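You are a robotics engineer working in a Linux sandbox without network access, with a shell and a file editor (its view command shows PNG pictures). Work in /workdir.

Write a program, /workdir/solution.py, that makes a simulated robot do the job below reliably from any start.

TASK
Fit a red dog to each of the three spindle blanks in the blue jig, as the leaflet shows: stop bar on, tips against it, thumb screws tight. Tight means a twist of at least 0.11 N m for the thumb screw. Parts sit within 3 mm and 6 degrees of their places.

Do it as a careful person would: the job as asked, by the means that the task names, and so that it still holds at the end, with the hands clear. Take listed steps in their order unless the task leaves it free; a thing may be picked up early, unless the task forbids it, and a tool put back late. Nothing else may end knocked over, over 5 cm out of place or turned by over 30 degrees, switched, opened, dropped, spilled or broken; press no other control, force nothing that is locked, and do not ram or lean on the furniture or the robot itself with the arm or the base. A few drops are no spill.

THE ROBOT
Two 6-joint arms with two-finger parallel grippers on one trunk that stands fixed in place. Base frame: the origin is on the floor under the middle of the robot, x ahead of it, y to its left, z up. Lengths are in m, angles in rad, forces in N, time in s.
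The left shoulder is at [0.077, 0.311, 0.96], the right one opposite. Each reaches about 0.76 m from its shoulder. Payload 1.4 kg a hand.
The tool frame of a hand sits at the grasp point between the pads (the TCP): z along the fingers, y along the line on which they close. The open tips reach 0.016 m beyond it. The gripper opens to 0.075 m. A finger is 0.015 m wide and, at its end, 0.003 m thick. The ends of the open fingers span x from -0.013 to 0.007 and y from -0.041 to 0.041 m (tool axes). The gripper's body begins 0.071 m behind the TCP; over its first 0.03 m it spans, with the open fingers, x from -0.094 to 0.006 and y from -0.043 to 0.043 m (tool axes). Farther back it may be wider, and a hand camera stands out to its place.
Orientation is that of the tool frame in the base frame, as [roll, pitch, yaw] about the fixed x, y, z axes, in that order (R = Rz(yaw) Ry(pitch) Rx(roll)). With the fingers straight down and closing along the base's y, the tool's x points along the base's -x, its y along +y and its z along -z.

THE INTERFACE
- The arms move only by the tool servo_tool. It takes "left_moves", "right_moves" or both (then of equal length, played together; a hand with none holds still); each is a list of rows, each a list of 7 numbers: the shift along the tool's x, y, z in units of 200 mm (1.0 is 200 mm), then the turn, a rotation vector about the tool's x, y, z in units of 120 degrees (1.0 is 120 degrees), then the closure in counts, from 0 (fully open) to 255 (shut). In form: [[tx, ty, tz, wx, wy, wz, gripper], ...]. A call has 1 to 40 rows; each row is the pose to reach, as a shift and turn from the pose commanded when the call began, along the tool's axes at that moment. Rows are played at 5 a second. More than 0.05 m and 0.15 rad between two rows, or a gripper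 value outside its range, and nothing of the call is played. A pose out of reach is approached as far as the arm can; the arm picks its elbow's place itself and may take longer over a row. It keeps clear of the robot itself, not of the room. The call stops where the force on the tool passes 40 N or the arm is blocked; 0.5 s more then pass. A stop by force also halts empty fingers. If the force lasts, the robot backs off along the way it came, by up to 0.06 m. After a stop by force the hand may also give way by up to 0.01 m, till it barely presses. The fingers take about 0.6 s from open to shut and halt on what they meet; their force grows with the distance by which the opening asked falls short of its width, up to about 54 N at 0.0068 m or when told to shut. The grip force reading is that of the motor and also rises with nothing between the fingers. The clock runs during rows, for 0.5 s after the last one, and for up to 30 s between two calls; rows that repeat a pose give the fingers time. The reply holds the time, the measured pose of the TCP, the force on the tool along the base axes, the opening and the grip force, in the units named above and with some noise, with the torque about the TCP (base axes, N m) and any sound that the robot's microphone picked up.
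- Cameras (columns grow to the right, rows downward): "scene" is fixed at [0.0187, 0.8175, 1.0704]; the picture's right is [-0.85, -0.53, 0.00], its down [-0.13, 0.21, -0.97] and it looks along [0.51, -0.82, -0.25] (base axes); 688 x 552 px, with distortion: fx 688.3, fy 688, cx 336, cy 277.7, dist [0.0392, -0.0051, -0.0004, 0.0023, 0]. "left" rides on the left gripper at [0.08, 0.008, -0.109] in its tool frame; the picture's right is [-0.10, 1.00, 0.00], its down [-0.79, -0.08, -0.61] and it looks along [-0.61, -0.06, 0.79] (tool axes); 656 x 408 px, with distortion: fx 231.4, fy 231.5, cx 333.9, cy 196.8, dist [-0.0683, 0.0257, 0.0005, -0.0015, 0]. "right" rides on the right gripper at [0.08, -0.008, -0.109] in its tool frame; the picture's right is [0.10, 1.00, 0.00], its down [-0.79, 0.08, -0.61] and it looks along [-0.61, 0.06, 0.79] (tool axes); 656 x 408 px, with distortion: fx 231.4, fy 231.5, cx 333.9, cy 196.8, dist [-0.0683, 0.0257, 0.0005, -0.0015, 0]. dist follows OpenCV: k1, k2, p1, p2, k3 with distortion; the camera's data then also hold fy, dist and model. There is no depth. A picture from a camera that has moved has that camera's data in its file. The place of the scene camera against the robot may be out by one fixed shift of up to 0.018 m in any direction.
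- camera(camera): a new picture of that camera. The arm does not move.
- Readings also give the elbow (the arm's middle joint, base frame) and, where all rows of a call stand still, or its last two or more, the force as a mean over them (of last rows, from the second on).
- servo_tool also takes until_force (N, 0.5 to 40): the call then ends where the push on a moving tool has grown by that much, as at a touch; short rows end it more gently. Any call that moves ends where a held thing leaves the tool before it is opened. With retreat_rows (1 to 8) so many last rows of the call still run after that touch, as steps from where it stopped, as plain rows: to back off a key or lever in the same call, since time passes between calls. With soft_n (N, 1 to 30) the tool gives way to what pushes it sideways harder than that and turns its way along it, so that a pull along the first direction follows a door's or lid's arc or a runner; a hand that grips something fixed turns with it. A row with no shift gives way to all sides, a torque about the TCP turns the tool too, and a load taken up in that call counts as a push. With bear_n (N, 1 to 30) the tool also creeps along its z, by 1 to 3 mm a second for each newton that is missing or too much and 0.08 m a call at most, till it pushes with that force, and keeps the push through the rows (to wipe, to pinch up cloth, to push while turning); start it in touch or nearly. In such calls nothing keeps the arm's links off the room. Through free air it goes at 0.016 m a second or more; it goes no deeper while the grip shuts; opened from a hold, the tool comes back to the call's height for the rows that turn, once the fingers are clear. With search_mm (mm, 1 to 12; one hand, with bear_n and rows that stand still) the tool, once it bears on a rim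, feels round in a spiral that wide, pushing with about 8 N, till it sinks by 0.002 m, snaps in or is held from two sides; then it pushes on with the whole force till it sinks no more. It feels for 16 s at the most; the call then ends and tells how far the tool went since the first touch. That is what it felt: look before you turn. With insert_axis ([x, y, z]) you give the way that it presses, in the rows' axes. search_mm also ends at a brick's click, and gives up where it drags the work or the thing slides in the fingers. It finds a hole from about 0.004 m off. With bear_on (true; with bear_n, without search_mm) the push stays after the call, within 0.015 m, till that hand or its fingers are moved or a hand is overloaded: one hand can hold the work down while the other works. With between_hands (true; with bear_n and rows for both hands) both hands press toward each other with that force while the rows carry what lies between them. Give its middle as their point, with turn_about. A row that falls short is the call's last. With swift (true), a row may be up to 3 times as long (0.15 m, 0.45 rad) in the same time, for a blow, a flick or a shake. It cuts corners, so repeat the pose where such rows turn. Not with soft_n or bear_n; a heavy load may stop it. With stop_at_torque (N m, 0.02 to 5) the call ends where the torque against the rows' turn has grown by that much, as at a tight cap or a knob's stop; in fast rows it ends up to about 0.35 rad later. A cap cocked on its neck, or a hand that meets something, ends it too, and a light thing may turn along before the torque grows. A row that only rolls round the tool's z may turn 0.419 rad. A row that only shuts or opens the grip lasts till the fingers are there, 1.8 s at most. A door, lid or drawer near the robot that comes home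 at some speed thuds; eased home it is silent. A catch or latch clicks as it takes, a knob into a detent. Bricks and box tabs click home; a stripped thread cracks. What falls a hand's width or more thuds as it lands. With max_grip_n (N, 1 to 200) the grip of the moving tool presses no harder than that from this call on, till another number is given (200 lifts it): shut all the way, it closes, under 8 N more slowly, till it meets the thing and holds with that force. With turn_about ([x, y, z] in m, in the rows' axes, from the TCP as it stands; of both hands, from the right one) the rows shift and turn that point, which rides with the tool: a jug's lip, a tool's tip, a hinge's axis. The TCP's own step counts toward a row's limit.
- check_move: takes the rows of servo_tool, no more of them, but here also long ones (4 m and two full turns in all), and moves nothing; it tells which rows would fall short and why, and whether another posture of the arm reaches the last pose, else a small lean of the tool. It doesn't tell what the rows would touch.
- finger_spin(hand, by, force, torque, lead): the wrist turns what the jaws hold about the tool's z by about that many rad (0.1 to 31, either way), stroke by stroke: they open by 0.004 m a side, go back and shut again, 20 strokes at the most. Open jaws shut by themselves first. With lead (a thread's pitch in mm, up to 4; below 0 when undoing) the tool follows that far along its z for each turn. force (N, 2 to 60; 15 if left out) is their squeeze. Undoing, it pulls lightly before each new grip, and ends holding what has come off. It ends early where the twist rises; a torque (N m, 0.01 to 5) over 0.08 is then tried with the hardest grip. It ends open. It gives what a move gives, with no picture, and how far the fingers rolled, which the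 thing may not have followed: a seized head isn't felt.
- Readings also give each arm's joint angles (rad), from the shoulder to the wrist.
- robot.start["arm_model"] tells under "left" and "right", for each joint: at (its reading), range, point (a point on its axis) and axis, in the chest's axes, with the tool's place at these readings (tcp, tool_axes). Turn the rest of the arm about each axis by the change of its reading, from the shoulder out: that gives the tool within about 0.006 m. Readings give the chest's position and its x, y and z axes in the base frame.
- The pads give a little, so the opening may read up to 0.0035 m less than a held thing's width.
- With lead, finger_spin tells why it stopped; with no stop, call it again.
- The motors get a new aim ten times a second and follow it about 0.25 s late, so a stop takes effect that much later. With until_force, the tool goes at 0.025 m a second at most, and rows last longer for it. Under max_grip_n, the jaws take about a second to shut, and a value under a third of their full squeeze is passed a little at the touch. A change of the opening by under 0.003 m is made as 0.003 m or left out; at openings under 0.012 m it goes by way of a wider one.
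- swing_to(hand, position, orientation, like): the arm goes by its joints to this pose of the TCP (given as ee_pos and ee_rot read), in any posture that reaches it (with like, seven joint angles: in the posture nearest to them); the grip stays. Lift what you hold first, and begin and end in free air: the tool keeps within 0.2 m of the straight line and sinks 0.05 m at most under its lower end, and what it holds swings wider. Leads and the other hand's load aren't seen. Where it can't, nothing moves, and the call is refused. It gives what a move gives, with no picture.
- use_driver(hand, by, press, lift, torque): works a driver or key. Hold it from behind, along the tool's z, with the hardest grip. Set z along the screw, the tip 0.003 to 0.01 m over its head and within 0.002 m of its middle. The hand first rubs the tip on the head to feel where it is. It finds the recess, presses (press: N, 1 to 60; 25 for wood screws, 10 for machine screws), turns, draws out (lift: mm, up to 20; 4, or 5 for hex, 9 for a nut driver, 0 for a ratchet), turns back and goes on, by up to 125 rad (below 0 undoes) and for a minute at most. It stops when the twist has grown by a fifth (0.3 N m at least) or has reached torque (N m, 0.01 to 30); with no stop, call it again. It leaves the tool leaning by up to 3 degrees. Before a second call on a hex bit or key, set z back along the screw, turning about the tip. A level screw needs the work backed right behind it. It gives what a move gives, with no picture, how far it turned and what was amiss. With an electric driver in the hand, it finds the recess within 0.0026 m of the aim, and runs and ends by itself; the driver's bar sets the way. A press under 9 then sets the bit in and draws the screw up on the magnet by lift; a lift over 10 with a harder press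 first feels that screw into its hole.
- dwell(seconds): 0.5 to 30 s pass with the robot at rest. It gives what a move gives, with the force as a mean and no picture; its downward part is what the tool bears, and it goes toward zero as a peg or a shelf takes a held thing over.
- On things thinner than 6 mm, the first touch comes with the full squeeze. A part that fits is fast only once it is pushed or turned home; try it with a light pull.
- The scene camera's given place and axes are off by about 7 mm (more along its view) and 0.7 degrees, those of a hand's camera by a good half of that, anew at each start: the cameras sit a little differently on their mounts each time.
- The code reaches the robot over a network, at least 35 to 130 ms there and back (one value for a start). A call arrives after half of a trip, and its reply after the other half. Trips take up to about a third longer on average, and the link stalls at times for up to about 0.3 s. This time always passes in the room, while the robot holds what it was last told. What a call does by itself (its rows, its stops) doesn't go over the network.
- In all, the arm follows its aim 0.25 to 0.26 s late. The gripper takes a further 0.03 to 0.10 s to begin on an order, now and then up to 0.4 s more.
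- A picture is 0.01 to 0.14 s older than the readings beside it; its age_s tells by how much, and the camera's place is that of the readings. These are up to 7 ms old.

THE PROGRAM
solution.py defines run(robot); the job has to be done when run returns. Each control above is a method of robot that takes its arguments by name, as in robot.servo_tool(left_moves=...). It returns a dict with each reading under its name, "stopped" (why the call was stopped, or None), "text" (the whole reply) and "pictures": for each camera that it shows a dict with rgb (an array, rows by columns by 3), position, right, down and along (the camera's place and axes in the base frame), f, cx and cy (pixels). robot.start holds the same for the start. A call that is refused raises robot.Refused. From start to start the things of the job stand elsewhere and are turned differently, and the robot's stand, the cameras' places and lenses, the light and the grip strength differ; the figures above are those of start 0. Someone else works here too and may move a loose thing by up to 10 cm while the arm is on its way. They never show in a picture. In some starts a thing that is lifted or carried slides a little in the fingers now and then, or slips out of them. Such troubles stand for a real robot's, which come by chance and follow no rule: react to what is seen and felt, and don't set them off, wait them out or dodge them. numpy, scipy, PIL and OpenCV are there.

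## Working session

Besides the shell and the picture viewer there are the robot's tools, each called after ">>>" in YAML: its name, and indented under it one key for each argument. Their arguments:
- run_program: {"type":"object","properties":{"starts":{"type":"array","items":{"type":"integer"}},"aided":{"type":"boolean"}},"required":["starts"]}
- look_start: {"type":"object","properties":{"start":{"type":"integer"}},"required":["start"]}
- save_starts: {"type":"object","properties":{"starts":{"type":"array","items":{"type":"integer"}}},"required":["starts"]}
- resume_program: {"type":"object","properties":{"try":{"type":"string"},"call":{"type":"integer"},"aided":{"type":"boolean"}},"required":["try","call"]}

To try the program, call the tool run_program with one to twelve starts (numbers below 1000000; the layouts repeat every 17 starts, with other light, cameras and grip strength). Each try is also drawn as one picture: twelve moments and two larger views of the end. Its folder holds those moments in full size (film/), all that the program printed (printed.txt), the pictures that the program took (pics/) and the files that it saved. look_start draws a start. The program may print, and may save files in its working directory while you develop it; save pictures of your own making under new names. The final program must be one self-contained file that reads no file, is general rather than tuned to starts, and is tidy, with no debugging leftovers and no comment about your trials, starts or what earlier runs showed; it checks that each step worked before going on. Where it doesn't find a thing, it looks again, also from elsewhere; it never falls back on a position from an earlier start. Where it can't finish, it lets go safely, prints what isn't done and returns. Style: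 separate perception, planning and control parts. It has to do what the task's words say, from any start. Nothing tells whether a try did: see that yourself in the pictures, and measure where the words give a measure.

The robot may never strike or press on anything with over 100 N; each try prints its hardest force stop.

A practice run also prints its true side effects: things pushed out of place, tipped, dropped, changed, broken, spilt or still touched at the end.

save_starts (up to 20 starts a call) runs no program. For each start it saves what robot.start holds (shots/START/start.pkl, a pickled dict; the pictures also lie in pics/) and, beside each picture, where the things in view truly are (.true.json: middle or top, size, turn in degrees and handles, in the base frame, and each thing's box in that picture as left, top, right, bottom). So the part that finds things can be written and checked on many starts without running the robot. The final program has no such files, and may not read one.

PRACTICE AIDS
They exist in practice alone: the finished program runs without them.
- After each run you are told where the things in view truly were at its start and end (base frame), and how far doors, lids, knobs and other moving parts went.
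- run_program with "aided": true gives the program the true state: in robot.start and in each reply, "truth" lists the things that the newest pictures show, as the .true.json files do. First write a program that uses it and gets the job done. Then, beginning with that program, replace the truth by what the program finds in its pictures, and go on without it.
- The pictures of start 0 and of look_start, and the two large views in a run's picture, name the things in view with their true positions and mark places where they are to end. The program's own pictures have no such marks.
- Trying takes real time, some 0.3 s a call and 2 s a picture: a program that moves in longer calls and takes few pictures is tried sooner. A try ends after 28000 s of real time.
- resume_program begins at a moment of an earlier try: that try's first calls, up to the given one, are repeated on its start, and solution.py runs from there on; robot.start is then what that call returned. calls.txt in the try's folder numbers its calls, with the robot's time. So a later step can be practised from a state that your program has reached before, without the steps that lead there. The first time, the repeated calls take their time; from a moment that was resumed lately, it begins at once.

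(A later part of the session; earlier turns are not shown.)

```bash
cd /workdir && cat src/00_head.py src/10_geometry.py src/20_models.py
```

```text
"""Fits three carrier dogs to three spindle blanks in the setting jig.

Order of work: stop bar, dogs, blanks, thumb screws. The hand cameras locate every
thing by fitting its outline, and the jig serves as the target that calibrates them.
Lengths are in metres and angles in radians, except in the drawings of the things (mm).
A pose is a 4 x 4 matrix in the base frame; a twist is a rotation vector and a shift.
"""
import contextlib
import copy
import functools
import itertools
from dataclasses import dataclass

import cv2
import numpy as np
from scipy.spatial import ConvexHull, cKDTree
from scipy.spatial.transform import Rotation

MM = 0.001
DEG = np.pi / 180
X, Y, Z = np.eye(3)
SIDES = ('left', 'right')
TABLE_TOP = 0.74
inv = np.linalg.inv
norm = np.linalg.norm


class Setback(Exception):
    """A step did not work out."""
# ======================================================================================
# Geometry and kinematics
# ======================================================================================

def unit(v):
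    v = np.asarray(v, float)
    return v / (norm(v, axis=-1, keepdims=True) + 1e-12)


def across(axis):
    """Two unit vectors square to an axis and to each other."""
    first = unit(np.cross(axis, np.eye(3)[np.argmin(np.abs(axis))]))
    return first, np.cross(unit(axis), first)


def shift(vector):
    """The pose of a shift, or the poses of many."""
    vector = np.asarray(vector, float)
    pose = np.tile(np.eye(4), vector.shape[:-1] + (1, 1))
    pose[..., :3, 3] = vector
    return pose


def turn(axis, angle=1.0):
    """The pose of a turn about an axis through the origin, or the poses of many."""
    vector = np.asarray(angle, float)[..., None] * np.asarray(axis, float)
    pose = np.tile(np.eye(4), vector.shape[:-1] + (1, 1))
    matrices = Rotation.from_rotvec(vector.reshape(-1, 3)).as_matrix()
    pose[..., :3, :3] = matrices.reshape(vector.shape[:-1] + (3, 3))
    return pose


def carry(pose, points):
    return np.asarray(points, float) @ pose[:3, :3].T + pose[:3, 3]


def nudge(pose, twist):
    """Turns a pose about its own origin and shifts it, both along the base axes."""
    moved = turn(twist[:3]) @ pose
    moved[:3, 3] = pose[:3, 3] + twist[3:]
    return moved


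def swivel(pose, point, spin):
    """Turns a pose about a point of the base frame."""
    return shift(point) @ turn(spin) @ shift(-point) @ pose


def twist_between(start, end):
    """The twist that nudges one pose, or many, to others."""
    change = end[..., :3, :3] @ np.swapaxes(start[..., :3, :3], -1, -2)
    spin = Rotation.from_matrix(change.reshape(-1, 3, 3)).as_rotvec().reshape(change.shape[:-1])
    return np.concatenate([spin, end[..., :3, 3] - start[..., :3, 3]], -1)


def angle_between(a, b):
    return np.arccos(np.clip(np.sum(unit(a) * unit(b), axis=-1), -1, 1))


def heading(vector):
    return np.arctan2(vector[..., 1], vector[..., 0])


def grid(*axes):
    return np.stack(np.meshgrid(*axes, indexing='ij'), -1).reshape(-1, len(axes))


FINGERS_DOWN = turn(Y, np.pi)
UPPER_ARM, FOREARM = 0.264, np.hypot(0.245, 0.06)
ELBOW_STRAIGHT = np.pi / 2 - np.arctan2(0.245, 0.06)
WRIST_DROP = 0.074
WRIST_TO_TCP = np.array([-0.044, 0, -0.1663])
JOINT_LOW = np.array([-2.583, -1.535, ELBOW_STRAIGHT, -1.535, 0.035, -2.059])
JOINT_HIGH = np.array([3.019, 2.059, 3.054, 1.535, 3.106, 2.059])
LINK_MASSES = ((1.2, (0, 0, 0.13)), (0.9, (0.12, 0, 0.05)), (0.45, (0, 0, -0.05)),
               (0.4, (0, 0, -0.02)), (0.75, (-0.035, 0, -0.1)))


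def mirror(side):
    return 1 if side == 'left' else -1


class Chain:
    """The kinematics of one arm on a trunk that may stand a little askew."""

    def __init__(self, side, trunk=np.eye(4)):
        self.sign = mirror(side)
        self.base = shift(0.96 * Z) @ trunk @ shift([0.06, 0.3 * self.sign, 0])

    def moved(self, pose):
        chain = copy.copy(self)
        chain.base = pose @ self.base
        return chain

    def links(self, joints):
        """Poses of shoulder, elbow, forearm end, wrist and tool."""
        q = np.moveaxis(np.asarray(joints, float), -1, 0)
        shoulder = self.base @ turn(Z, -self.sign * q[0]) @ shift(0.02 * X) @ turn(Y, q[1])
        elbow = shoulder @ shift(UPPER_ARM * Z) @ turn(Y, q[2] - np.pi / 2)
        forearm = elbow @ shift([0.245, 0, 0.06]) @ turn(Y, q[3] - np.pi / 2)
        wrist = forearm @ shift(-WRIST_DROP * Z) @ turn(X, self.sign * (q[4] - np.pi / 2))
        tool = wrist @ turn(Z, self.sign * q[5]) @ shift(WRIST_TO_TCP) @ FINGERS_DOWN
        return shoulder, elbow, forearm, wrist, tool

    def tool(self, joints):
        return self.links(joints)[-1]

    def joints(self, pose):
        """Joint angles that give a tool pose (or many); not a number where it is out of reach."""
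        hand = inv(self.base) @ pose @ FINGERS_DOWN
        wrist = hand[..., :3, 3] - hand[..., :3, :3] @ WRIST_TO_TCP
        bearing = heading(wrist)
        local = turn(Z, -bearing) @ hand
        swing = np.arcsin(np.clip(-local[..., 1, 2], -1, 1))
        pitch = np.arctan2(local[..., 0, 2], local[..., 2, 2])
        roll = np.arctan2(local[..., 1, 0], local[..., 1, 1])
        out = np.hypot(wrist[..., 0], wrist[..., 1]) - 0.02 + WRIST_DROP * np.sin(pitch)
        up = wrist[..., 2] + WRIST_DROP * np.cos(pitch)
        cosine = (out ** 2 + up ** 2 - UPPER_ARM ** 2 - FOREARM ** 2) / (2 * UPPER_ARM * FOREARM)
        bend = np.arccos(np.where(np.abs(cosine) <= 1, cosine, np.nan))
        lean = np.arctan2(out, up) - np.arctan2(FOREARM * np.sin(bend),
                                                UPPER_ARM + FOREARM * np.cos(bend))
        elbow = bend + ELBOW_STRAIGHT
        return np.stack([-self.sign * bearing, lean, elbow, pitch - lean - elbow + np.pi,
                         self.sign * swing + np.pi / 2, self.sign * roll], -1)

    def jacobian(self, joints):
        """The tool's twist per radian of each joint, a row to a joint."""
        tools = self.tool(np.asarray(joints)[..., None, :] + 1e-5 * np.eye(7, 6))
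        return twist_between(tools[..., 6:, :, :], tools[..., :6, :, :]) / 1e-5

    def weight_torques(self, joints):
        """Roughly the torques that the arm's own weight puts on its joints."""
        links = self.links(np.asarray(joints)[..., None, :] + 1e-4 * np.eye(7, 6))
        energy = sum(9.8 * mass * (link @ (*middle, 1))[..., 2]
                     for link, (mass, middle) in zip(links, LINK_MASSES))
        return (energy[..., 6:] - energy[..., :6]) / 1e-4


def joint_room(joints):
    """How far the joints are from their limits and the elbow is from straight."""
    room = np.minimum(joints - JOINT_LOW, JOINT_HIGH - joints)
    room[..., 2] -= 0.4
    return np.nan_to_num(room.min(-1), nan=-1.0)
# ======================================================================================
# Models of the things
# ======================================================================================

class Shape:
    """A drawing made in mm and kept in m: edges for the cameras, convex solids for clearance.

    An edge point with a radius stands for the flank of a cylinder around that point.
    """

    def __init__(self, step):
        self.step = step
        self.strokes, self.solids, self.corners, self.colours = [], [], [], []

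    def stroke(self, points, directions, radius=0.0):
        number = np.full(len(points), len(self.strokes))
        self.strokes.append((points * MM, np.broadcast_to(directions, points.shape),
                             np.full(len(points), radius * MM), number))

    def line(self, start, end, radius=0.0):
        start, end = np.array(start, float), np.array(end, float)
        count = max(1, round(norm(end - start) / self.step))
        share = (np.arange(count)[:, None] + 0.5) / count
        self.stroke(start + share * (end - start), unit(end - start), radius)

    def chain(self, points, closed=True):
        for k in range(len(points) - (not closed)):
            self.line(points[k], points[(k + 1) % len(points)])

    def arc(self, centre, plane, radius, first=0.0, last=2 * np.pi):
        count = max(8, round((last - first) * radius / self.step))
        angle = first + (np.arange(count)[:, None] + 0.5) * (last - first) / count
        u, v = plane
        self.stroke(centre + radius * (np.cos(angle) * u + np.sin(angle) * v),
                    np.cos(angle) * v - np.sin(angle) * u)

    def solid(self, points, colour=None):
        hull = ConvexHull(np.array(points, float))
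        self.solids.append(np.unique(hull.equations.round(5), axis=0) * [1, 1, 1, MM])
        self.corners.append(hull.points[hull.vertices] * MM)
        self.colours.append(colour)

    def prism(self, outline, offset, foot=True):
        near = np.array(outline, float)
        if foot:
            self.chain(near)
        self.chain(near + offset)
        for corner in near:
            self.line(corner, corner + offset)

    def box(self, x, y, z, foot=False, colour=None):
        outline = [(x[i], y[j], z[0]) for i, j in ((0, 0), (1, 0), (1, 1), (0, 1))]
        self.prism(outline, (z[1] - z[0]) * Z, foot)
        self.solid(grid(x, y, z), colour)

    def cylinder(self, start, end, radius, colour=None):
        u, v = across(np.subtract(end, start))
        angle = np.arange(16)[:, None] * np.pi / 8
        rim = radius * (np.cos(angle) * u + np.sin(angle) * v)
        self.solid(np.r_[start + rim, end + rim], colour)

    def rod(self, start, end, radius, rims=(True, True), colour=None):
        for flank in (radius, -radius):
            self.line(start, end, flank)
        for drawn, centre in zip(rims, (start, end)):
            if drawn:
                self.arc(centre, across(np.subtract(end, start)), radius)
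        self.cylinder(start, end, radius, colour)

    def notched_plate(self, place, thickness, half_length, foot, top, pitch, half_width, depth):
        """An upright plate with three V notches; place maps (along, through, up) to a point."""
        crest = [(-half_length, top)]
        for middle in (-pitch, 0, pitch):
            crest += [(middle - half_width, top), (middle, top - depth), (middle + half_width, top)]
        crest += [(half_length, top)]
        outline = [(-half_length, foot)] + crest + [(half_length, foot)]
        self.prism([place(a, 0, up) for a, up in outline],
                   np.subtract(place(0, thickness, 0), place(0, 0, 0)))
        for k in range(0, 12, 3):
            tooth = crest[max(k - 1, 0):k + 3]
            tooth += [(tooth[0][0], 0), (tooth[-1][0], 0)]
            self.solid([place(a, t, up) for a, up in tooth for t in (0, thickness)])

    def finish(self):
        if self.strokes:
            self.points, self.directions, self.radii, self.numbers = (
                np.concatenate(column) for column in zip(*self.strokes))
        self.spheres = [(c.mean(0), norm(c - c.mean(0), axis=1).max()) for c in self.corners]
        every = np.concatenate(self.corners)
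        self.low, self.high = every.min(0), every.max(0)
        self.middle, self.size = (self.low + self.high) / 2, norm(self.high - self.low) / 2
        return self

    def skin(self, spacing):
        """Points spread over the faces of the solids, and the solid that each lies on."""
        points, owners = [], []
        for number, corners in enumerate(self.corners):
            spread = []
            for a, b, c in corners[ConvexHull(corners).simplices]:
                count = int(max(norm(b - a), norm(c - a), norm(c - b)) / spacing * 2) + 1
                shares = grid(*[np.linspace(0, 1, count + 1)] * 2)
                spread.append(a + shares[shares.sum(1) < 1.001] @ [b - a, c - a])
            spread = np.concatenate(spread)
            kept = np.unique((spread / spacing).round(), axis=0, return_index=True)[1]
            points.append(np.r_[corners, spread[kept]])
            owners.append(np.full(len(points[-1]), number))
        return np.concatenate(points), np.concatenate(owners)

    def edge_points(self, eye, chosen=slice(None)):
        """Where the edges lie for an eye at a point of the shape's frame."""
        points, directions = self.points[chosen], self.directions[chosen]
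        radii = self.radii[chosen, None]
        sight = eye - points
        sight -= directions * np.sum(sight * directions, axis=1, keepdims=True)
        sine = np.clip(np.abs(radii) / (norm(sight, axis=1, keepdims=True) + 1e-9), 0, 1)
        sight = unit(sight)
        return (points + radii * np.sqrt(1 - sine ** 2) * np.cross(directions, sight)
                + np.abs(radii) * sine * sight)

    def hides(self, eye, points, swell):
        """Which points the solids hide from an eye, all in the shape's frame."""
        hidden = np.zeros(len(points), bool)
        rays = points - eye
        lengths = norm(rays, axis=1) + 1e-9
        for planes, (centre, radius) in zip(self.solids, self.spheres):
            along = np.clip(rays @ (centre - eye) / lengths ** 2, 0, 1)
            near = np.nonzero(norm(eye + along[:, None] * rays - centre, axis=1)
                              < radius + abs(swell))[0]
            if len(near):
                slope = rays[near] @ planes[:, :3].T
                slope[slope == 0] = 1e-12
                crossing = (swell - planes[:, :3] @ eye - planes[:, 3]) / slope
                enters = np.where(slope < 0, crossing, 0).max(1)
                leaves = np.where(slope > 0, crossing, 1).min(1)
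                hidden[near] |= np.maximum(enters, 0) < np.minimum(leaves, 1)
        return hidden

    def distances(self, points, limit):
        """Distance of each point from the solids, up to a limit; below zero inside."""
        result = np.full(len(points), limit)
        near = np.nonzero(((points > self.low - limit) & (points < self.high + limit)).all(1))[0]
        if len(near):
            for planes in self.solids:
                outside = (points[near] @ planes[:, :3].T + planes[:, 3]).max(1)
                result[near] = np.minimum(result[near], outside)
        return result


SLOT_X = (55.0, 0.0, -55.0)
SLOT_TOP, PIN_BLOCK_TOP, PIN_TOP, BORE_HEIGHT, BLANK_HEIGHT = 47.0, 44.0, 72.5, 59.1, 58.2
PIN_X, PIN_Y = 27.5, 26.0
BOARD_TOP, DOG_RAIL_TOP, SCREW_RAIL_TOP = 10.0, 46.0, 32.0
RAIL_X = (60.0, 0.0, -60.0)
RACK_Y, RACK_HEIGHT = (-50.0, 0.0, 50.0), 30.0
DOG_TOP, DOG_TAIL, DOG_ON_EDGE = 16.4, 45.0, 78.3 * DEG
HEAD_RADIUS, HEAD_HEIGHT, COLLAR_END, SCREW_LENGTH = 10.9, 11.0, 15.4, 34.6
BLANK_LENGTH, BLANK_COLLAR = 140.0, 115.0
LEVEL = (X, Y)


def draw_jig():
    """Origin on the table under the middle slot; x along the slots, y toward the pins."""
    shape = Shape(2.5)
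    shape.box((-94.4, 94.4), (-127.5, 51.3), (0, 11.6), colour='blue')
    shape.box((-74.9, 74.9), (-11.05, 11.05), (11.6, SLOT_TOP), colour='blue')
    shape.box((-74.9, 74.9), (18.1, 33.7), (11.6, PIN_BLOCK_TOP), colour='blue')
    for x in SLOT_X:
        shape.chain([(x + 3.33 * i, 6.28 * j, SLOT_TOP)
                     for i, j in ((-1, -1), (1, -1), (1, 1), (-1, 1))])
    for x in (-PIN_X, PIN_X):
        shape.rod((x, PIN_Y, PIN_BLOCK_TOP), (x, PIN_Y, PIN_TOP - 1.6), 4, (False, True))
        shape.arc((x, PIN_Y, PIN_TOP), LEVEL, 2.5)
    for face in (-30.1, -92.15):
        shape.notched_plate(lambda a, t, up: (a, face + t, up), 6.25, 71.1, 11.6, 59.7,
                            SLOT_X[0], 6.94, 7.1)
    for x, y in grid((-85.15, 85.15), (-118.25, 42.05)):
        shape.arc((x, y, 14), LEVEL, 4.36)
    return shape.finish()


def draw_dog_board(stocked):
    """Origin on the table under the middle dog; x along the rails."""
    shape = Shape(3)
    for x in RAIL_X if stocked else ():
        shape.rod((x - 5.9, 0, DOG_RAIL_TOP + 12), (x + 5.9, 0, DOG_RAIL_TOP + 12), 12.1, colour='red')
    shape.box((-100, 100), (-105, 105), (0, BOARD_TOP), colour='wood')
    shape.box((-85, 85), (-14, 14), (BOARD_TOP, DOG_RAIL_TOP), colour='wood')
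    shape.box((-85, 85), (-84, -56), (BOARD_TOP, SCREW_RAIL_TOP), colour='wood')
    for x in RAIL_X:
        shape.arc((x, -70, SCREW_RAIL_TOP), LEVEL, 3.4)
    return shape.finish()


def draw_blank_board(stocked):
    """Origin on the table under the middle blank; x along the blanks, toward their collars."""
    shape = Shape(3)
    for y in RACK_Y if stocked else ():
        tip = np.array([-BLANK_LENGTH / 2, y, RACK_HEIGHT])
        shape.rod(tip, tip + BLANK_COLLAR * X, 4, (True, False), 'steel')
        shape.rod(tip + BLANK_COLLAR * X, tip + BLANK_LENGTH * X, 5.8, colour='steel')
    shape.box((-100, 100), (-105, 105), (0, BOARD_TOP), colour='wood')
    for face in (-54, 30):
        shape.notched_plate(lambda a, t, up: (face + t, a, up), 8, 66, BOARD_TOP, 31.4,
                            RACK_Y[2], 6.9, 7.0)
    return shape.finish()


def draw_leaflet():
    """Origin on the table under the middle of the sheet's lower edge; x away from the reader."""
    shape = Shape(6)
    sheet = [(0, -210, 2), (0, 210, 2), (138, 210, 265), (138, -210, 265)]
    shape.chain(sheet)
    shape.solid(sheet + [(4, -210, 0), (4, 210, 0), (190, -210, 0), (190, 210, 0)], 'white')
    return shape.finish()


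def draw_bar():
    """Origin in the middle; y along the bar, z along its holes."""
    shape = Shape(2)
    shape.box((-8, 8), (-70, 70), (-11, 11), foot=True, colour='yellow')
    for y, z in grid((-PIN_X, PIN_X), (-11, 11)):
        shape.arc((0, y, z), LEVEL, 4.27)
    return shape.finish()


def draw_dog():
    """Origin in the bore; x along the bore, z toward the threaded hole."""
    shape = Shape(1)
    half, radius, boss, tail = 5.9, 12.1, 7.05, 3.0
    upper, lower = np.arccos(boss / radius), np.arccos(tail / radius)
    for x in (-half, half):
        shape.arc((x, 0, 0), (Y, Z), radius, -lower, upper)
        shape.arc((x, 0, 0), (Y, Z), radius, np.pi - upper, np.pi + lower)
        shape.arc((x, 0, 0), (Y, Z), 4.3)
        for sign in (-1, 1):
            shape.line((x, sign * boss, radius * np.sin(upper)), (x, sign * boss, DOG_TOP))
            shape.line((x, sign * tail, -radius * np.sin(lower)), (x, sign * tail, -DOG_TAIL))
    shape.rod((-half, 0, 0), (half, 0, 0), radius, (False, False), 'red')
    for width, z in ((boss, DOG_TOP), (tail, -DOG_TAIL)):
        shape.chain([(i * half, j * width, z) for i, j in ((-1, -1), (1, -1), (1, 1), (-1, 1))])
        shape.solid(grid((-half, half), (-width, width), (0, z)), 'red')
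    shape.arc((0, 0, DOG_TOP), LEVEL, 2.8)
    return shape.finish()


def draw_blank():
    """Origin in the middle; z from the tip toward the collar."""
    shape = Shape(1.5)
    half = BLANK_LENGTH / 2
    shape.rod((1 - half) * Z, (BLANK_COLLAR - half) * Z, 4, (True, False), 'steel')
    shape.rod((BLANK_COLLAR - half) * Z, (half - 1.4) * Z, 5.8, colour='steel')
    for end, chamfer, radius in ((-half, -1, 3), (half, 1.4, 4.4)):
        shape.arc(end * Z, LEVEL, radius)
        shape.cylinder((end - chamfer) * Z, end * Z, radius, 'steel')
    return shape.finish()


def draw_screw():
    """Origin in the middle of the head; z from the tip toward the head."""
    shape = Shape(1)
    top = HEAD_HEIGHT / 2
    shape.rod(top * Z, -top * Z, HEAD_RADIUS, colour='yellow')
    shape.rod(-top * Z, (top - COLLAR_END) * Z, 5.2, (False, True), 'yellow')
    shape.rod((top - COLLAR_END) * Z, (top - SCREW_LENGTH) * Z, 2.5, (False, True), 'steel')
    return shape.finish()


def draw_furniture():
    """The table, the robot's own stand and the cabinet to its right, in the base frame."""
    shape = Shape(10)
    shape.solid(grid((150, 1200), (-900, 900), (600, TABLE_TOP / MM)))
    shape.solid(grid((-200, 150), (-450, 450), (600, 930)))
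    shape.solid(grid((430, 1200), (-1200, -560), (600, 1100)))
    return shape.finish()


def draw_unknown():
    """Where things may stand before the table has been surveyed, in the base frame."""
    shape = Shape(10)
    shape.solid(grid((150, 1200), (-900, 900), (600, 785)))
    shape.solid([(x, y, z) for x, z in ((680, 740), (800, 1010), (1200, 740), (1200, 1010))
                 for y in (-900, 900)])
    return shape.finish()


# Rows of z, back edge x, inner face y and outer face y, measured from the pad.
FINGER_PROFILE = np.array([(16, -3, 0, 3.2), (4, -16.7, 0.4, 5.2), (-8, -26.9, 0.9, 6.9),
                           (-30, -45.4, 2, 15.4), (-48, -62, 2.8, 22.6), (-66, -94, 3.7, 25)])


def draw_finger(sign):
    """One finger in the tool frame, with the gripper shut."""
    shape = Shape(1.2)
    z, back, inner, outer = FINGER_PROFILE.T
    front = 6.8 + (16 - z) * 0.01
    shape.chain(np.c_[front, sign * outer, z][:5], closed=False)
    shape.chain(np.c_[back, sign * (inner - 0.2), z][:4], closed=False)
    shape.chain(np.c_[front, sign * (inner - 0.2), z][1:], closed=False)
    shape.line((front[0], sign * 0.7, z[0]), (front[0], sign * 2.7, z[0]))
    shape.line((front[0] - 1, 0, z[0]), (back[0], 0, z[0]))
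    rings = [[(front[k], sign * inner[k], z[k]), (front[k], sign * outer[k], z[k]),
              (back[k], sign * inner[k], z[k]), (back[k], sign * max(3, 0.6 * outer[k]), z[k])]
             for k in range(len(z))]
    for upper, lower in zip(rings, rings[1:]):
        shape.solid(upper + lower)
    return shape.finish()


def draw_hand():
    """The gripper's body and the wrist, in the tool frame."""
    shape = Shape(5)
    shape.solid(grid((-94, 7), (-50, 50), (-101, -64)))
    shape.cylinder((-44, 0, -101), (-44, 0, -200), 38)
    return shape.finish()


def draw_camera():
    """The hand camera and its stalk, in the tool frame."""
    shape = Shape(5)
    shape.solid(carry(turn(Y, -37.6 * DEG), grid((-15, 15), (-23, 23), (-28, 2))) + (80, 0, -109))
    shape.cylinder((85, 0, -118), (-10, 0, -125), 9)
    return shape.finish()


def draw_link(*points):
    shape = Shape(10)
    for start, end in zip(points, points[1:]):
        shape.cylinder(start, end, 42)
    return shape.finish()


SHAPES = {'jig': draw_jig(), 'dog board': draw_dog_board(False),
          'full dog board': draw_dog_board(True), 'blank board': draw_blank_board(False),
          'full blank board': draw_blank_board(True),
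          'leaflet': draw_leaflet(), 'bar': draw_bar(), 'dog': draw_dog(), 'blank': draw_blank(),
          'screw': draw_screw(), 'furniture': draw_furniture(), 'hand': draw_hand(),
          'camera': draw_camera(), 'finger+': draw_finger(1), 'finger-': draw_finger(-1),
          'unknown': draw_unknown(), 'upper arm': draw_link((0, 0, 0), (0, 0, 290)),
          'forearm': draw_link((-30, 0, 0), (50, 0, 60), (280, 0, 60)),
          'wrist': draw_link((0, 0, 20), (0, 0, -100))}
SKINS = {kind: SHAPES[kind].skin(spacing * MM) for kind, spacing in (
    ('bar', 4), ('dog', 3), ('blank', 3), ('screw', 2.5), ('finger+', 4), ('finger-', 4),
    ('hand', 12), ('camera', 8), ('jig', 12), ('dog board', 12), ('blank board', 12),
    ('full dog board', 12), ('full blank board', 12),
    ('leaflet', 30), ('upper arm', 40), ('forearm', 30), ('wrist', 20))}


@dataclass(eq=False)
class Thing:
    kind: str
    pose: np.ndarray
    seated: bool = False

    @property
    def shape(self):
        return SHAPES[self.kind]

    @property
    def middle(self):
        return carry(self.pose, self.shape.middle)

    def at(self, pose):
        return Thing(self.kind, pose)


def hand_things(pose, gap):
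    """Fingers, body and camera of a hand at a tool pose."""
    return [Thing('finger+', pose @ shift(gap / 2 * Y)), Thing('finger-', pose @ shift(-gap / 2 * Y)),
            Thing('hand', pose), Thing('camera', pose)]


def arm_things(chain, joints, gap):
    *links, _, tool = chain.links(joints)
    return hand_things(tool, gap) + [Thing(kind, pose) for kind, pose
                                     in zip(('upper arm', 'forearm', 'wrist'), links)]


FURNITURE = Thing('furniture', np.eye(4))


def skin_of(things):
    return np.concatenate([carry(thing.pose, SKINS[thing.kind][0]) for thing in things])


def distances(points, things, limit):
    """The distance of each point from the nearest of some things, up to a limit."""
    low, high = points.min(0) - limit, points.max(0) + limit
    least = np.full(len(points), limit)
    for thing in things:
        middle = thing.middle
        if norm(middle - np.clip(middle, low, high)) < thing.shape.size:
            least = np.minimum(least, thing.shape.distances(carry(inv(thing.pose), points), limit))
    return least
```

```bash
cd /workdir && cat src/30_vision.py src/35_calibration.py
```

```text
# ======================================================================================
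# Perception: pictures and outlines
# ======================================================================================

def stiffness(turns, shifts):
    """The weight matrix of a belief in a pose, from its standard deviations."""
    return np.diag(1 / np.r_[np.broadcast_to(turns, 3), np.broadcast_to(shifts, 3)] ** 2)


FREE = stiffness(20 * DEG, 15 * MM)
RESTING = stiffness(np.array([0.3, 0.3, 20]) * DEG, np.array([15, 15, 0.5]) * MM)
FIXED = stiffness(0.001 * DEG, 0.001 * MM)
EDGE_NOISE = 1.0
SECTORS = 8


def colour_masks(image):
    red, green, blue = np.moveaxis(cv2.GaussianBlur(image, (0, 0), 0.7) + 2, -1, 0)
    top = np.maximum(np.maximum(red, green), blue)
    low = np.minimum(np.minimum(red, green), blue)
    yellow = (np.minimum(red, green) - blue > 0.45 * top) & (red > 0.95 * green) & (top > 25)
    scarlet = (red > 1.75 * green) & (red > 1.75 * blue) & (top > 25)
    grey = top - low < 0.25 * top
    return {'yellow': yellow, 'red': scarlet,
            'blue': (blue > 1.45 * red) & (blue > 1.12 * green) & (top > 25),
            'wood': (red > 1.08 * green) & (red > 1.3 * blue) & (top > 25) & ~yellow & ~scarlet,
            'white': grey & (top > 70), 'steel': (top - low < 0.18 * top) & (top > 45)}


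class Shot:
    """One picture of a hand camera, with the belief in where that camera was."""

    def __init__(self, picture, side, readings, gap, bystanders):
        self.side, self.readings, self.gap, self.bystanders = side, readings, gap, bystanders
        self.rgb = np.asarray(picture['rgb'], np.uint8)
        self.lens = np.array([[picture['f'], 0, picture['cx']],
                              [0, picture.get('fy', picture['f']), picture['cy']], [0, 0, 1.0]])
        self.distortion = np.array(picture.get('dist', np.zeros(5)), float)
        self.pose, self.weight = np.eye(4), FIXED
        self.covered = np.zeros(self.rgb.shape[:2], bool)
        self.cache = {}

    @property
    def eye(self):
        return self.pose[:3, 3]

    def cached(self, key, make):
        if key not in self.cache:
            self.cache[key] = make()
        return self.cache[key]

    @property
    def image(self):
        return self.cached('image', lambda: self.rgb.astype(np.float32))

    def colour(self, name):
        return self.cached('colours', lambda: colour_masks(self.image))[name]

    def pixels(self, points, pose=None):
        """Pixels of base frame points; far outside the picture for those behind the lens."""
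        pose = self.pose if pose is None else pose
        local = (points - pose[:3, 3]) @ pose[:3, :3]
        depth = np.maximum(local[..., 2], 1e-3)
        x, y = np.clip(local[..., 0] / depth, -2.5, 2.5), np.clip(local[..., 1] / depth, -2.5, 2.5)
        k1, k2, p1, p2, k3 = self.distortion
        r2 = x * x + y * y
        gain = 1 + r2 * (k1 + r2 * (k2 + r2 * k3))
        bent = np.stack([x * gain + 2 * p1 * x * y + p2 * (r2 + 2 * x * x),
                         y * gain + p1 * (r2 + 2 * y * y) + 2 * p2 * x * y], -1)
        return np.where(local[..., 2:] > 0.015, bent * np.diag(self.lens)[:2] + self.lens[:2, 2], -1e4)

    def ray(self, pixel):
        flat = cv2.undistortPoints(np.array([[pixel]], float), self.lens, self.distortion).ravel()
        return unit(self.pose[:3, :3] @ np.r_[flat, 1])

    def cells(self, pixels):
        """Row and column of each pixel, and whether it is in the open part of the picture."""
        height, width = self.covered.shape
        column = np.clip(np.rint(pixels[..., 0]), 0, width - 1).astype(int)
        row = np.clip(np.rint(pixels[..., 1]), 0, height - 1).astype(int)
        inside = (column > 2) & (column < width - 3) & (row > 2) & (row < height - 3)
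        return row, column, inside & ~self.covered[row, column]

    def silhouette(self, things, swell):
        """The pixels that some things take up, widened by a number of pixels."""
        mask = np.zeros(self.covered.shape, np.uint8)
        for thing in things:
            points, owners = SKINS[thing.kind]
            pixels = self.pixels(carry(thing.pose, points))
            for owner in range(owners.max() + 1):
                part = pixels[(owners == owner) & (np.abs(pixels).max(1) < 900)]
                if len(part) > 2:
                    cv2.fillConvexPoly(mask, cv2.convexHull(part.round().astype(np.int32)), 1)
        disc = cv2.getStructuringElement(cv2.MORPH_ELLIPSE, (2 * swell + 1,) * 2)
        return cv2.dilate(mask, disc) > 0

    def edge_maps(self, slack):
        """For each sector of directions: is there an edge that way within some pixels?"""
        def make():
            smooth = cv2.GaussianBlur(self.image, (0, 0), 0.8)
            du, dv = cv2.Sobel(smooth, -1, 1, 0) / 8, cv2.Sobel(smooth, -1, 0, 1) / 8
            angles = np.arange(SECTORS) * np.pi / SECTORS
            slopes = [norm(du * np.float32(np.cos(a)) + dv * np.float32(np.sin(a)), axis=2)
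                      for a in angles]
            disc = cv2.getStructuringElement(cv2.MORPH_ELLIPSE, (2 * slack + 1,) * 2)
            maps = []
            for k, slope in enumerate(slopes):
                sharp = np.maximum(slope - slopes[k - SECTORS // 2] - 0.5, 0)
                maps.append(cv2.GaussianBlur(cv2.dilate(sharp / (sharp + 4), disc), (0, 0),
                                             0.5 + slack / 2))
            return (255 * np.array(maps)).astype(np.uint8)
        return self.cached(slack, make)

    def find_edges(self, pixels, normals, reach, shiny):
        """The offset along each normal to the likeliest edge, and that edge's clarity.

        shiny is 1 or -1 where a steel rod lies that way along the normal. Its highlights pass
        for edges, so only hue counts in a wide search and wherever it gets brighter inward.
        """
        steps = np.arange(-reach - 1.5, reach + 1.51, 0.5)
        tangents = normals @ [[0, -1], [1, 0]]
        profile = 0
        for aside in (-1, 0, 1):
            spots = (pixels + aside * tangents)[:, None] + steps[:, None] * normals[:, None]
            profile = profile + cv2.remap(self.image, spots.astype(np.float32), None,
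                                          cv2.INTER_CUBIC, borderMode=cv2.BORDER_REPLICATE) / 3
        change = profile[:, 3:] - profile[:, :-3]
        brighter = change.mean(2, keepdims=True)
        glare = brighter * shiny[:, None, None] > 0 if reach < 3 else shiny.any()
        change = np.where(glare, 1.8 * change - 1.75 * brighter, change)
        slope = norm(change, axis=2) / 1.5
        middles = (steps[4:-1] + steps[1:-4]) / 2
        before, here, after = slope[:, :-2], slope[:, 1:-1], slope[:, 2:]
        offsets = middles + 0.25 * (before - after) / np.minimum(before - 2 * here + after, -1e-6)
        merit = ((here >= before) & (here > after) & (here > 2)) * here / (here + 12)
        merit = merit * np.exp(-0.5 * (middles / (0.8 * reach)) ** 2)
        best = np.arange(len(pixels)), merit.argmax(1)
        found = merit[best] > 0
        return np.where(found, offsets[best], 0), found * here[best] ** 2 / (here[best] ** 2 + 64)


def unhidden(eye, points, things, owner=None):
    """Which points, of an owner or of none, can be seen from an eye past some things."""
    seen = np.ones(len(points), bool)
    for thing in ([owner] if owner else []) + things:
        rays = points[seen] - eye
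        to_middle = thing.middle - eye
        along = np.clip(rays @ to_middle / (np.sum(rays ** 2, axis=1) + 1e-12), 0, 1)
        if (norm(along[:, None] * rays - to_middle, axis=1) < thing.shape.size).any():
            back = inv(thing.pose)
            swell = 0.7 * MM if 'finger' in thing.kind and thing is not owner else -0.15 * MM
            seen[seen] = ~thing.shape.hides(carry(back, eye), carry(back, points[seen]), swell)
    return seen


def outline(shot, view, thing, blockers, crop=True):
    """A thing's visible edge points from a camera pose, with their pixels, normals and numbers."""
    eye = view[:3, 3]
    points = carry(thing.pose, thing.shape.edge_points(carry(inv(thing.pose), eye)))
    pixels = shot.pixels(points, view)
    chosen = np.nonzero(shot.cells(pixels)[2] if crop else pixels[:, 0] > -1e3)[0]
    chosen = chosen[unhidden(eye, points[chosen], blockers, thing)]
    ahead = points[chosen] + 1e-4 * thing.shape.directions[chosen] @ thing.pose[:3, :3].T
    normals = unit(shot.pixels(ahead, view) - pixels[chosen]) @ [[0, 1], [-1, 0]]
    return points[chosen], pixels[chosen], normals, chosen


def uncrowded(pixels, normals, strokes):
    """Which edge points have no other edge running close beside them."""
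    clear = np.ones(len(pixels), bool)
    if len(pixels):
        pairs = cKDTree(pixels).query_pairs(4.0, output_type='ndarray')
        a, b = np.r_[pairs, pairs[:, ::-1]].T
        step = pixels[b] - pixels[a]
        beside = np.abs(np.sum(step * normals[a], axis=1))
        parallel = np.abs(np.sum(normals[a] * normals[b], axis=1)) > 0.8
        clear[a[(strokes[a] != strokes[b]) & parallel & (beside > 0.3) & (beside < 2.2)
                & (np.sum(step ** 2, axis=1) - beside ** 2 < 4)]] = False
    return clear


@dataclass
class Fit:
    """Poses and weights of the shots and then the things, and how well each thing matched."""
    poses: list
    weights: list
    match: np.ndarray
    support: np.ndarray


def align(shots, things, weights, scenery=(), reaches=(5, 3, 2, 2), shot_weights=None):
    """Moves the cameras and the things, against the weights of their present poses, until the
    things' outlines lie on the edges in the pictures. The scenery only blocks the view."""
    beliefs = [body.pose for body in list(shots) + list(things)]
    poses = list(beliefs)
    size = 6 * len(poses)
    prior = np.zeros((size, size))
    for k, weight in enumerate(list(shot_weights or [s.weight for s in shots]) + list(weights)):
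        prior[6 * k:6 * k + 6, 6 * k:6 * k + 6] = weight
    for reach in reaches:
        placed = [thing.at(pose) for thing, pose in zip(things, poses[len(shots):])]
        blocks = []
        for (s, shot), (t, thing) in itertools.product(enumerate(shots), enumerate(placed)):
            blockers = placed[:t] + placed[t + 1:] + list(scenery) + shot.bystanders
            points, pixels, normals, chosen = outline(shot, poses[s], thing, blockers)
            if reach < 3:
                kept = uncrowded(pixels, normals, thing.shape.numbers[chosen])
                points, pixels, normals, chosen = points[kept], pixels[kept], normals[kept], chosen[kept]
            shiny = -np.sign(thing.shape.radii[chosen]) * (thing.kind == 'blank')
            if len(points) < 3:
                continue
            slope = np.stack([np.sum((shot.pixels(points + 1e-5 * axis, poses[s]) - pixels)
                                     * normals, axis=1) / 1e-5 for axis in (X, Y, Z)], 1)
            effect = np.c_[-np.cross(points - poses[s][:3, 3], slope), -slope,
                           np.cross(points - thing.pose[:3, 3], slope), slope]
            first = 6 * (len(shots) + t)
            blocks.append((t, np.r_[6 * s:6 * s + 6, first:first + 6], effect,
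                           *shot.find_edges(pixels, normals, reach, shiny)))
        pull = prior @ np.concatenate([twist_between(*pair) for pair in zip(poses, beliefs)])
        step = np.zeros(size)
        for width in reach / np.array([1, 2, 3, 4]):
            total, push = prior.copy(), pull.copy()
            for _, columns, effect, offsets, clarity in blocks:
                trust = clarity / (1 + ((offsets - effect @ step[columns]) / width) ** 2) ** 2
                weighted = effect.T * trust / EDGE_NOISE ** 2
                total[np.ix_(columns, columns)] += weighted @ effect
                push[columns] += weighted @ offsets
            step = np.linalg.solve(total, push)
        poses = [nudge(pose, twist) for pose, twist in zip(poses, step.reshape(-1, 6))]
    hits, support = np.zeros(len(things)), np.zeros(len(things))
    for t, columns, effect, offsets, clarity in blocks:
        hits[t] += np.sum((np.abs(offsets - effect @ step[columns]) < 0.8) & (clarity > 0.1))
        support[t] += len(offsets)
    spread = inv(total)
    return Fit(poses, [inv(spread[k:k + 6, k:k + 6]) for k in range(0, size, 6)],
               hits / np.maximum(support, 1), support)


def painted_points(shot, thing, blockers):
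    """Visible points of a thing's coloured faces, by colour."""
    points, owners = SKINS[thing.kind]
    points = carry(thing.pose, points)
    colours = np.array(thing.shape.colours)[owners]
    seen = unhidden(shot.eye, points, blockers, thing)
    return {name: points[seen & (colours == name)] for name in set(thing.shape.colours) - {None}}


def colour_match(shots, thing, scenery):
    """For each of a thing's colours, the share of its visible surface that has that colour."""
    counts = {}
    for shot in shots:
        for name, points in painted_points(shot, thing, scenery + shot.bystanders).items():
            row, column, inside = shot.cells(shot.pixels(points))
            counts[name] = counts.get(name, 0) + np.array(
                [np.sum(shot.colour(name)[row, column] & inside), inside.sum()])
    return {name: (hits + 1) / (count + 3) for name, (hits, count) in counts.items()}


def rate_guesses(shots, thing, offsets, scenery, slack):
    """How well a thing matches the pictures when it is shifted by each of some offsets."""
    edge_sum, edge_count, colour_sum, colour_count = np.zeros((4, len(offsets)))
    for shot in shots:
        blockers = scenery + shot.bystanders
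        points, _, normals, _ = outline(shot, shot.pose, thing, blockers, crop=False)
        thin = slice(None, None, len(points) // 150 + 1)
        sector = np.rint(heading(normals[thin]) / np.pi * SECTORS).astype(int) % SECTORS
        row, column, inside = shot.cells(shot.pixels(points[thin] + offsets[:, None]))
        edge_sum += np.sum(shot.edge_maps(slack)[sector, row, column] * inside, axis=1) / 255
        edge_count += inside.sum(1)
        for name, points in painted_points(shot, thing, blockers).items():
            thin = slice(None, None, len(points) // 80 + 1)
            row, column, inside = shot.cells(shot.pixels(points[thin] + offsets[:, None]))
            colour_sum += np.sum(shot.colour(name)[row, column] & inside, axis=1)
            colour_count += inside.sum(1)
    return edge_sum / (edge_count + 15) + 0.6 * colour_sum / (colour_count + 8)
# ======================================================================================
# Perception: where the hands and their cameras truly are
# ======================================================================================

def picture_pose(picture):
    """The camera pose that the motors' readings give."""
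    axes = np.array([picture['right'], picture['down'], picture['along']], float).T
    pose = shift(picture['position'])
    pose[:3, :3] = Rotation.from_matrix(axes).as_matrix()
    return pose


def read_pose(reply, side):
    pose = shift(reply[side + '_ee_pos'])
    pose[:3, :3] = Rotation.from_euler('xyz', reply[side + '_ee_rot']).as_matrix()
    return pose


ROUGH_CAMERA = stiffness(3 * DEG, 12 * MM)
CAMERA_SCATTER = stiffness(0.3 * DEG, 1.2 * MM)
USUAL_TORQUES = np.array([0, 9, 5, 0, 0, 0])
USUAL_SAG = np.array([0, 1, 0.3, 7, 7, 1]) / 1000
SAG_SPREAD = np.array([0.1, 1, 2, 6, 10, 10]) / 1000
TRUNK_SPREAD = np.array([0.5 * DEG, 0.8 * DEG, 3 * MM])


class Calibration:
    """How one arm's true joints differ from its readings, and the true seat of its camera."""

    def __init__(self, side, given_mount):
        self.side, self.given_mount = side, given_mount
        self.ideal = self.chain = Chain(side)
        self.mount = self.finger_mount = given_mount
        self.mount_weight = stiffness(0.5 * DEG, 6 * MM)
        self.offsets, self.sag = np.zeros(6), USUAL_SAG
        self.sightings = []

    def errors(self, joints):
        """What has to be added to the readings in a posture, or in many."""
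        return self.offsets + self.sag * (self.ideal.weight_torques(joints) - USUAL_TORQUES)

    def place(self, shot):
        """Sets a shot's camera pose by the arm's readings, and marks what the hand covers."""
        tool = self.chain.tool(shot.readings + self.errors(shot.readings))
        shot.pose = tool @ self.mount
        shot.weight = CAMERA_SCATTER if len(self.sightings) > 2 else ROUGH_CAMERA
        shot.covered = shot.silhouette(
            hand_things(shot.pose @ inv(self.finger_mount), shot.gap)[:3], 2)

    def fit_mount(self, shots):
        """Finds the camera's seat from the edges of the fingers; tells how well they matched."""
        best = None
        for offset in grid((-5, 0, 5), (-5, 0, 5), (-8, 0, 8)) * MM:
            mount, weight, match = self.given_mount @ shift(offset), self.mount_weight, 0
            for shot in shots:
                shot.pose, shot.covered = mount, np.zeros_like(shot.covered)
                fingers = hand_things(np.eye(4), shot.gap)[:2]
                fit = align([shot], fingers, [FIXED] * 2, shot_weights=[weight])
                mount, weight, match = fit.poses[0], fit.weights[0], match + fit.match.mean()
            if best is None or match > best[0]:
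                best = match, mount, weight
        match, self.finger_mount, self.mount_weight = best
        self.mount = self.finger_mount
        return match / len(shots)


@dataclass
class Sighting:
    """A thing that lies on the table as a camera saw it, and the weight of that view."""
    readings: np.ndarray
    mark: Thing
    seen: np.ndarray
    weight: np.ndarray


def root(*weights):
    """What scales a twist to standard deviations, under several independent errors."""
    return np.linalg.cholesky(inv(sum(inv(weight) for weight in weights))).T


def calibrate(calibrations):
    """Fits trunk, sag, joint offsets, camera seats and the sighted things to all sightings."""
    marks = list({id(s.mark): s.mark for c in calibrations for s in c.sightings}.values())
    starts = [mark.pose for mark in marks]
    roots = [np.array([root(s.weight, CAMERA_SCATTER) for s in c.sightings]) for c in calibrations]
    seats = [inv(root(c.mount_weight, stiffness(0.1 * DEG, 0.3 * MM))) for c in calibrations]

    def adopt(values):
        trunk, sag, arms, places = np.split(values, [3, 9, 33])
        roll, pitch, rise = trunk * TRUNK_SPREAD
        for c, own, seat in zip(calibrations, arms.reshape(2, 12), seats):
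            c.chain = Chain(c.side, shift(rise * Z) @ turn([roll, pitch, 0]))
            c.sag, c.offsets = USUAL_SAG + sag * SAG_SPREAD, own[:6] * 2.5 * DEG
            c.mount = nudge(c.finger_mount, seat @ own[6:])
        for mark, start, (yaw, x, y) in zip(marks, starts, 0.1 * places.reshape(-1, 3)):
            mark.pose = nudge(start, np.r_[0, 0, yaw, x, y, 0])

    def residuals(values):
        adopt(values)
        rows = [values]
        for c, own_roots in zip(calibrations, roots):
            if c.sightings:
                readings = np.array([s.readings for s in c.sightings])
                views = c.chain.tool(readings + c.errors(readings)) @ c.mount
                seen = np.array([s.mark.pose @ inv(s.seen) for s in c.sightings])
                rows.append((own_roots @ twist_between(seen, views)[..., None]).ravel())
        return np.concatenate(rows)

    values = np.zeros(33 + 3 * len(marks))
    for k in range(10):
        misfit = residuals(values)
        if k % 4 == 0:
            slopes = np.array([residuals(values + 1e-4 * e) - misfit for e in np.eye(len(values))]) / 1e-4
        trust = 1 / np.hypot(1, misfit / 2 * (k > 1))
        values = values - np.linalg.solve(slopes * trust @ slopes.T, slopes * trust @ misfit)
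    adopt(values)
```

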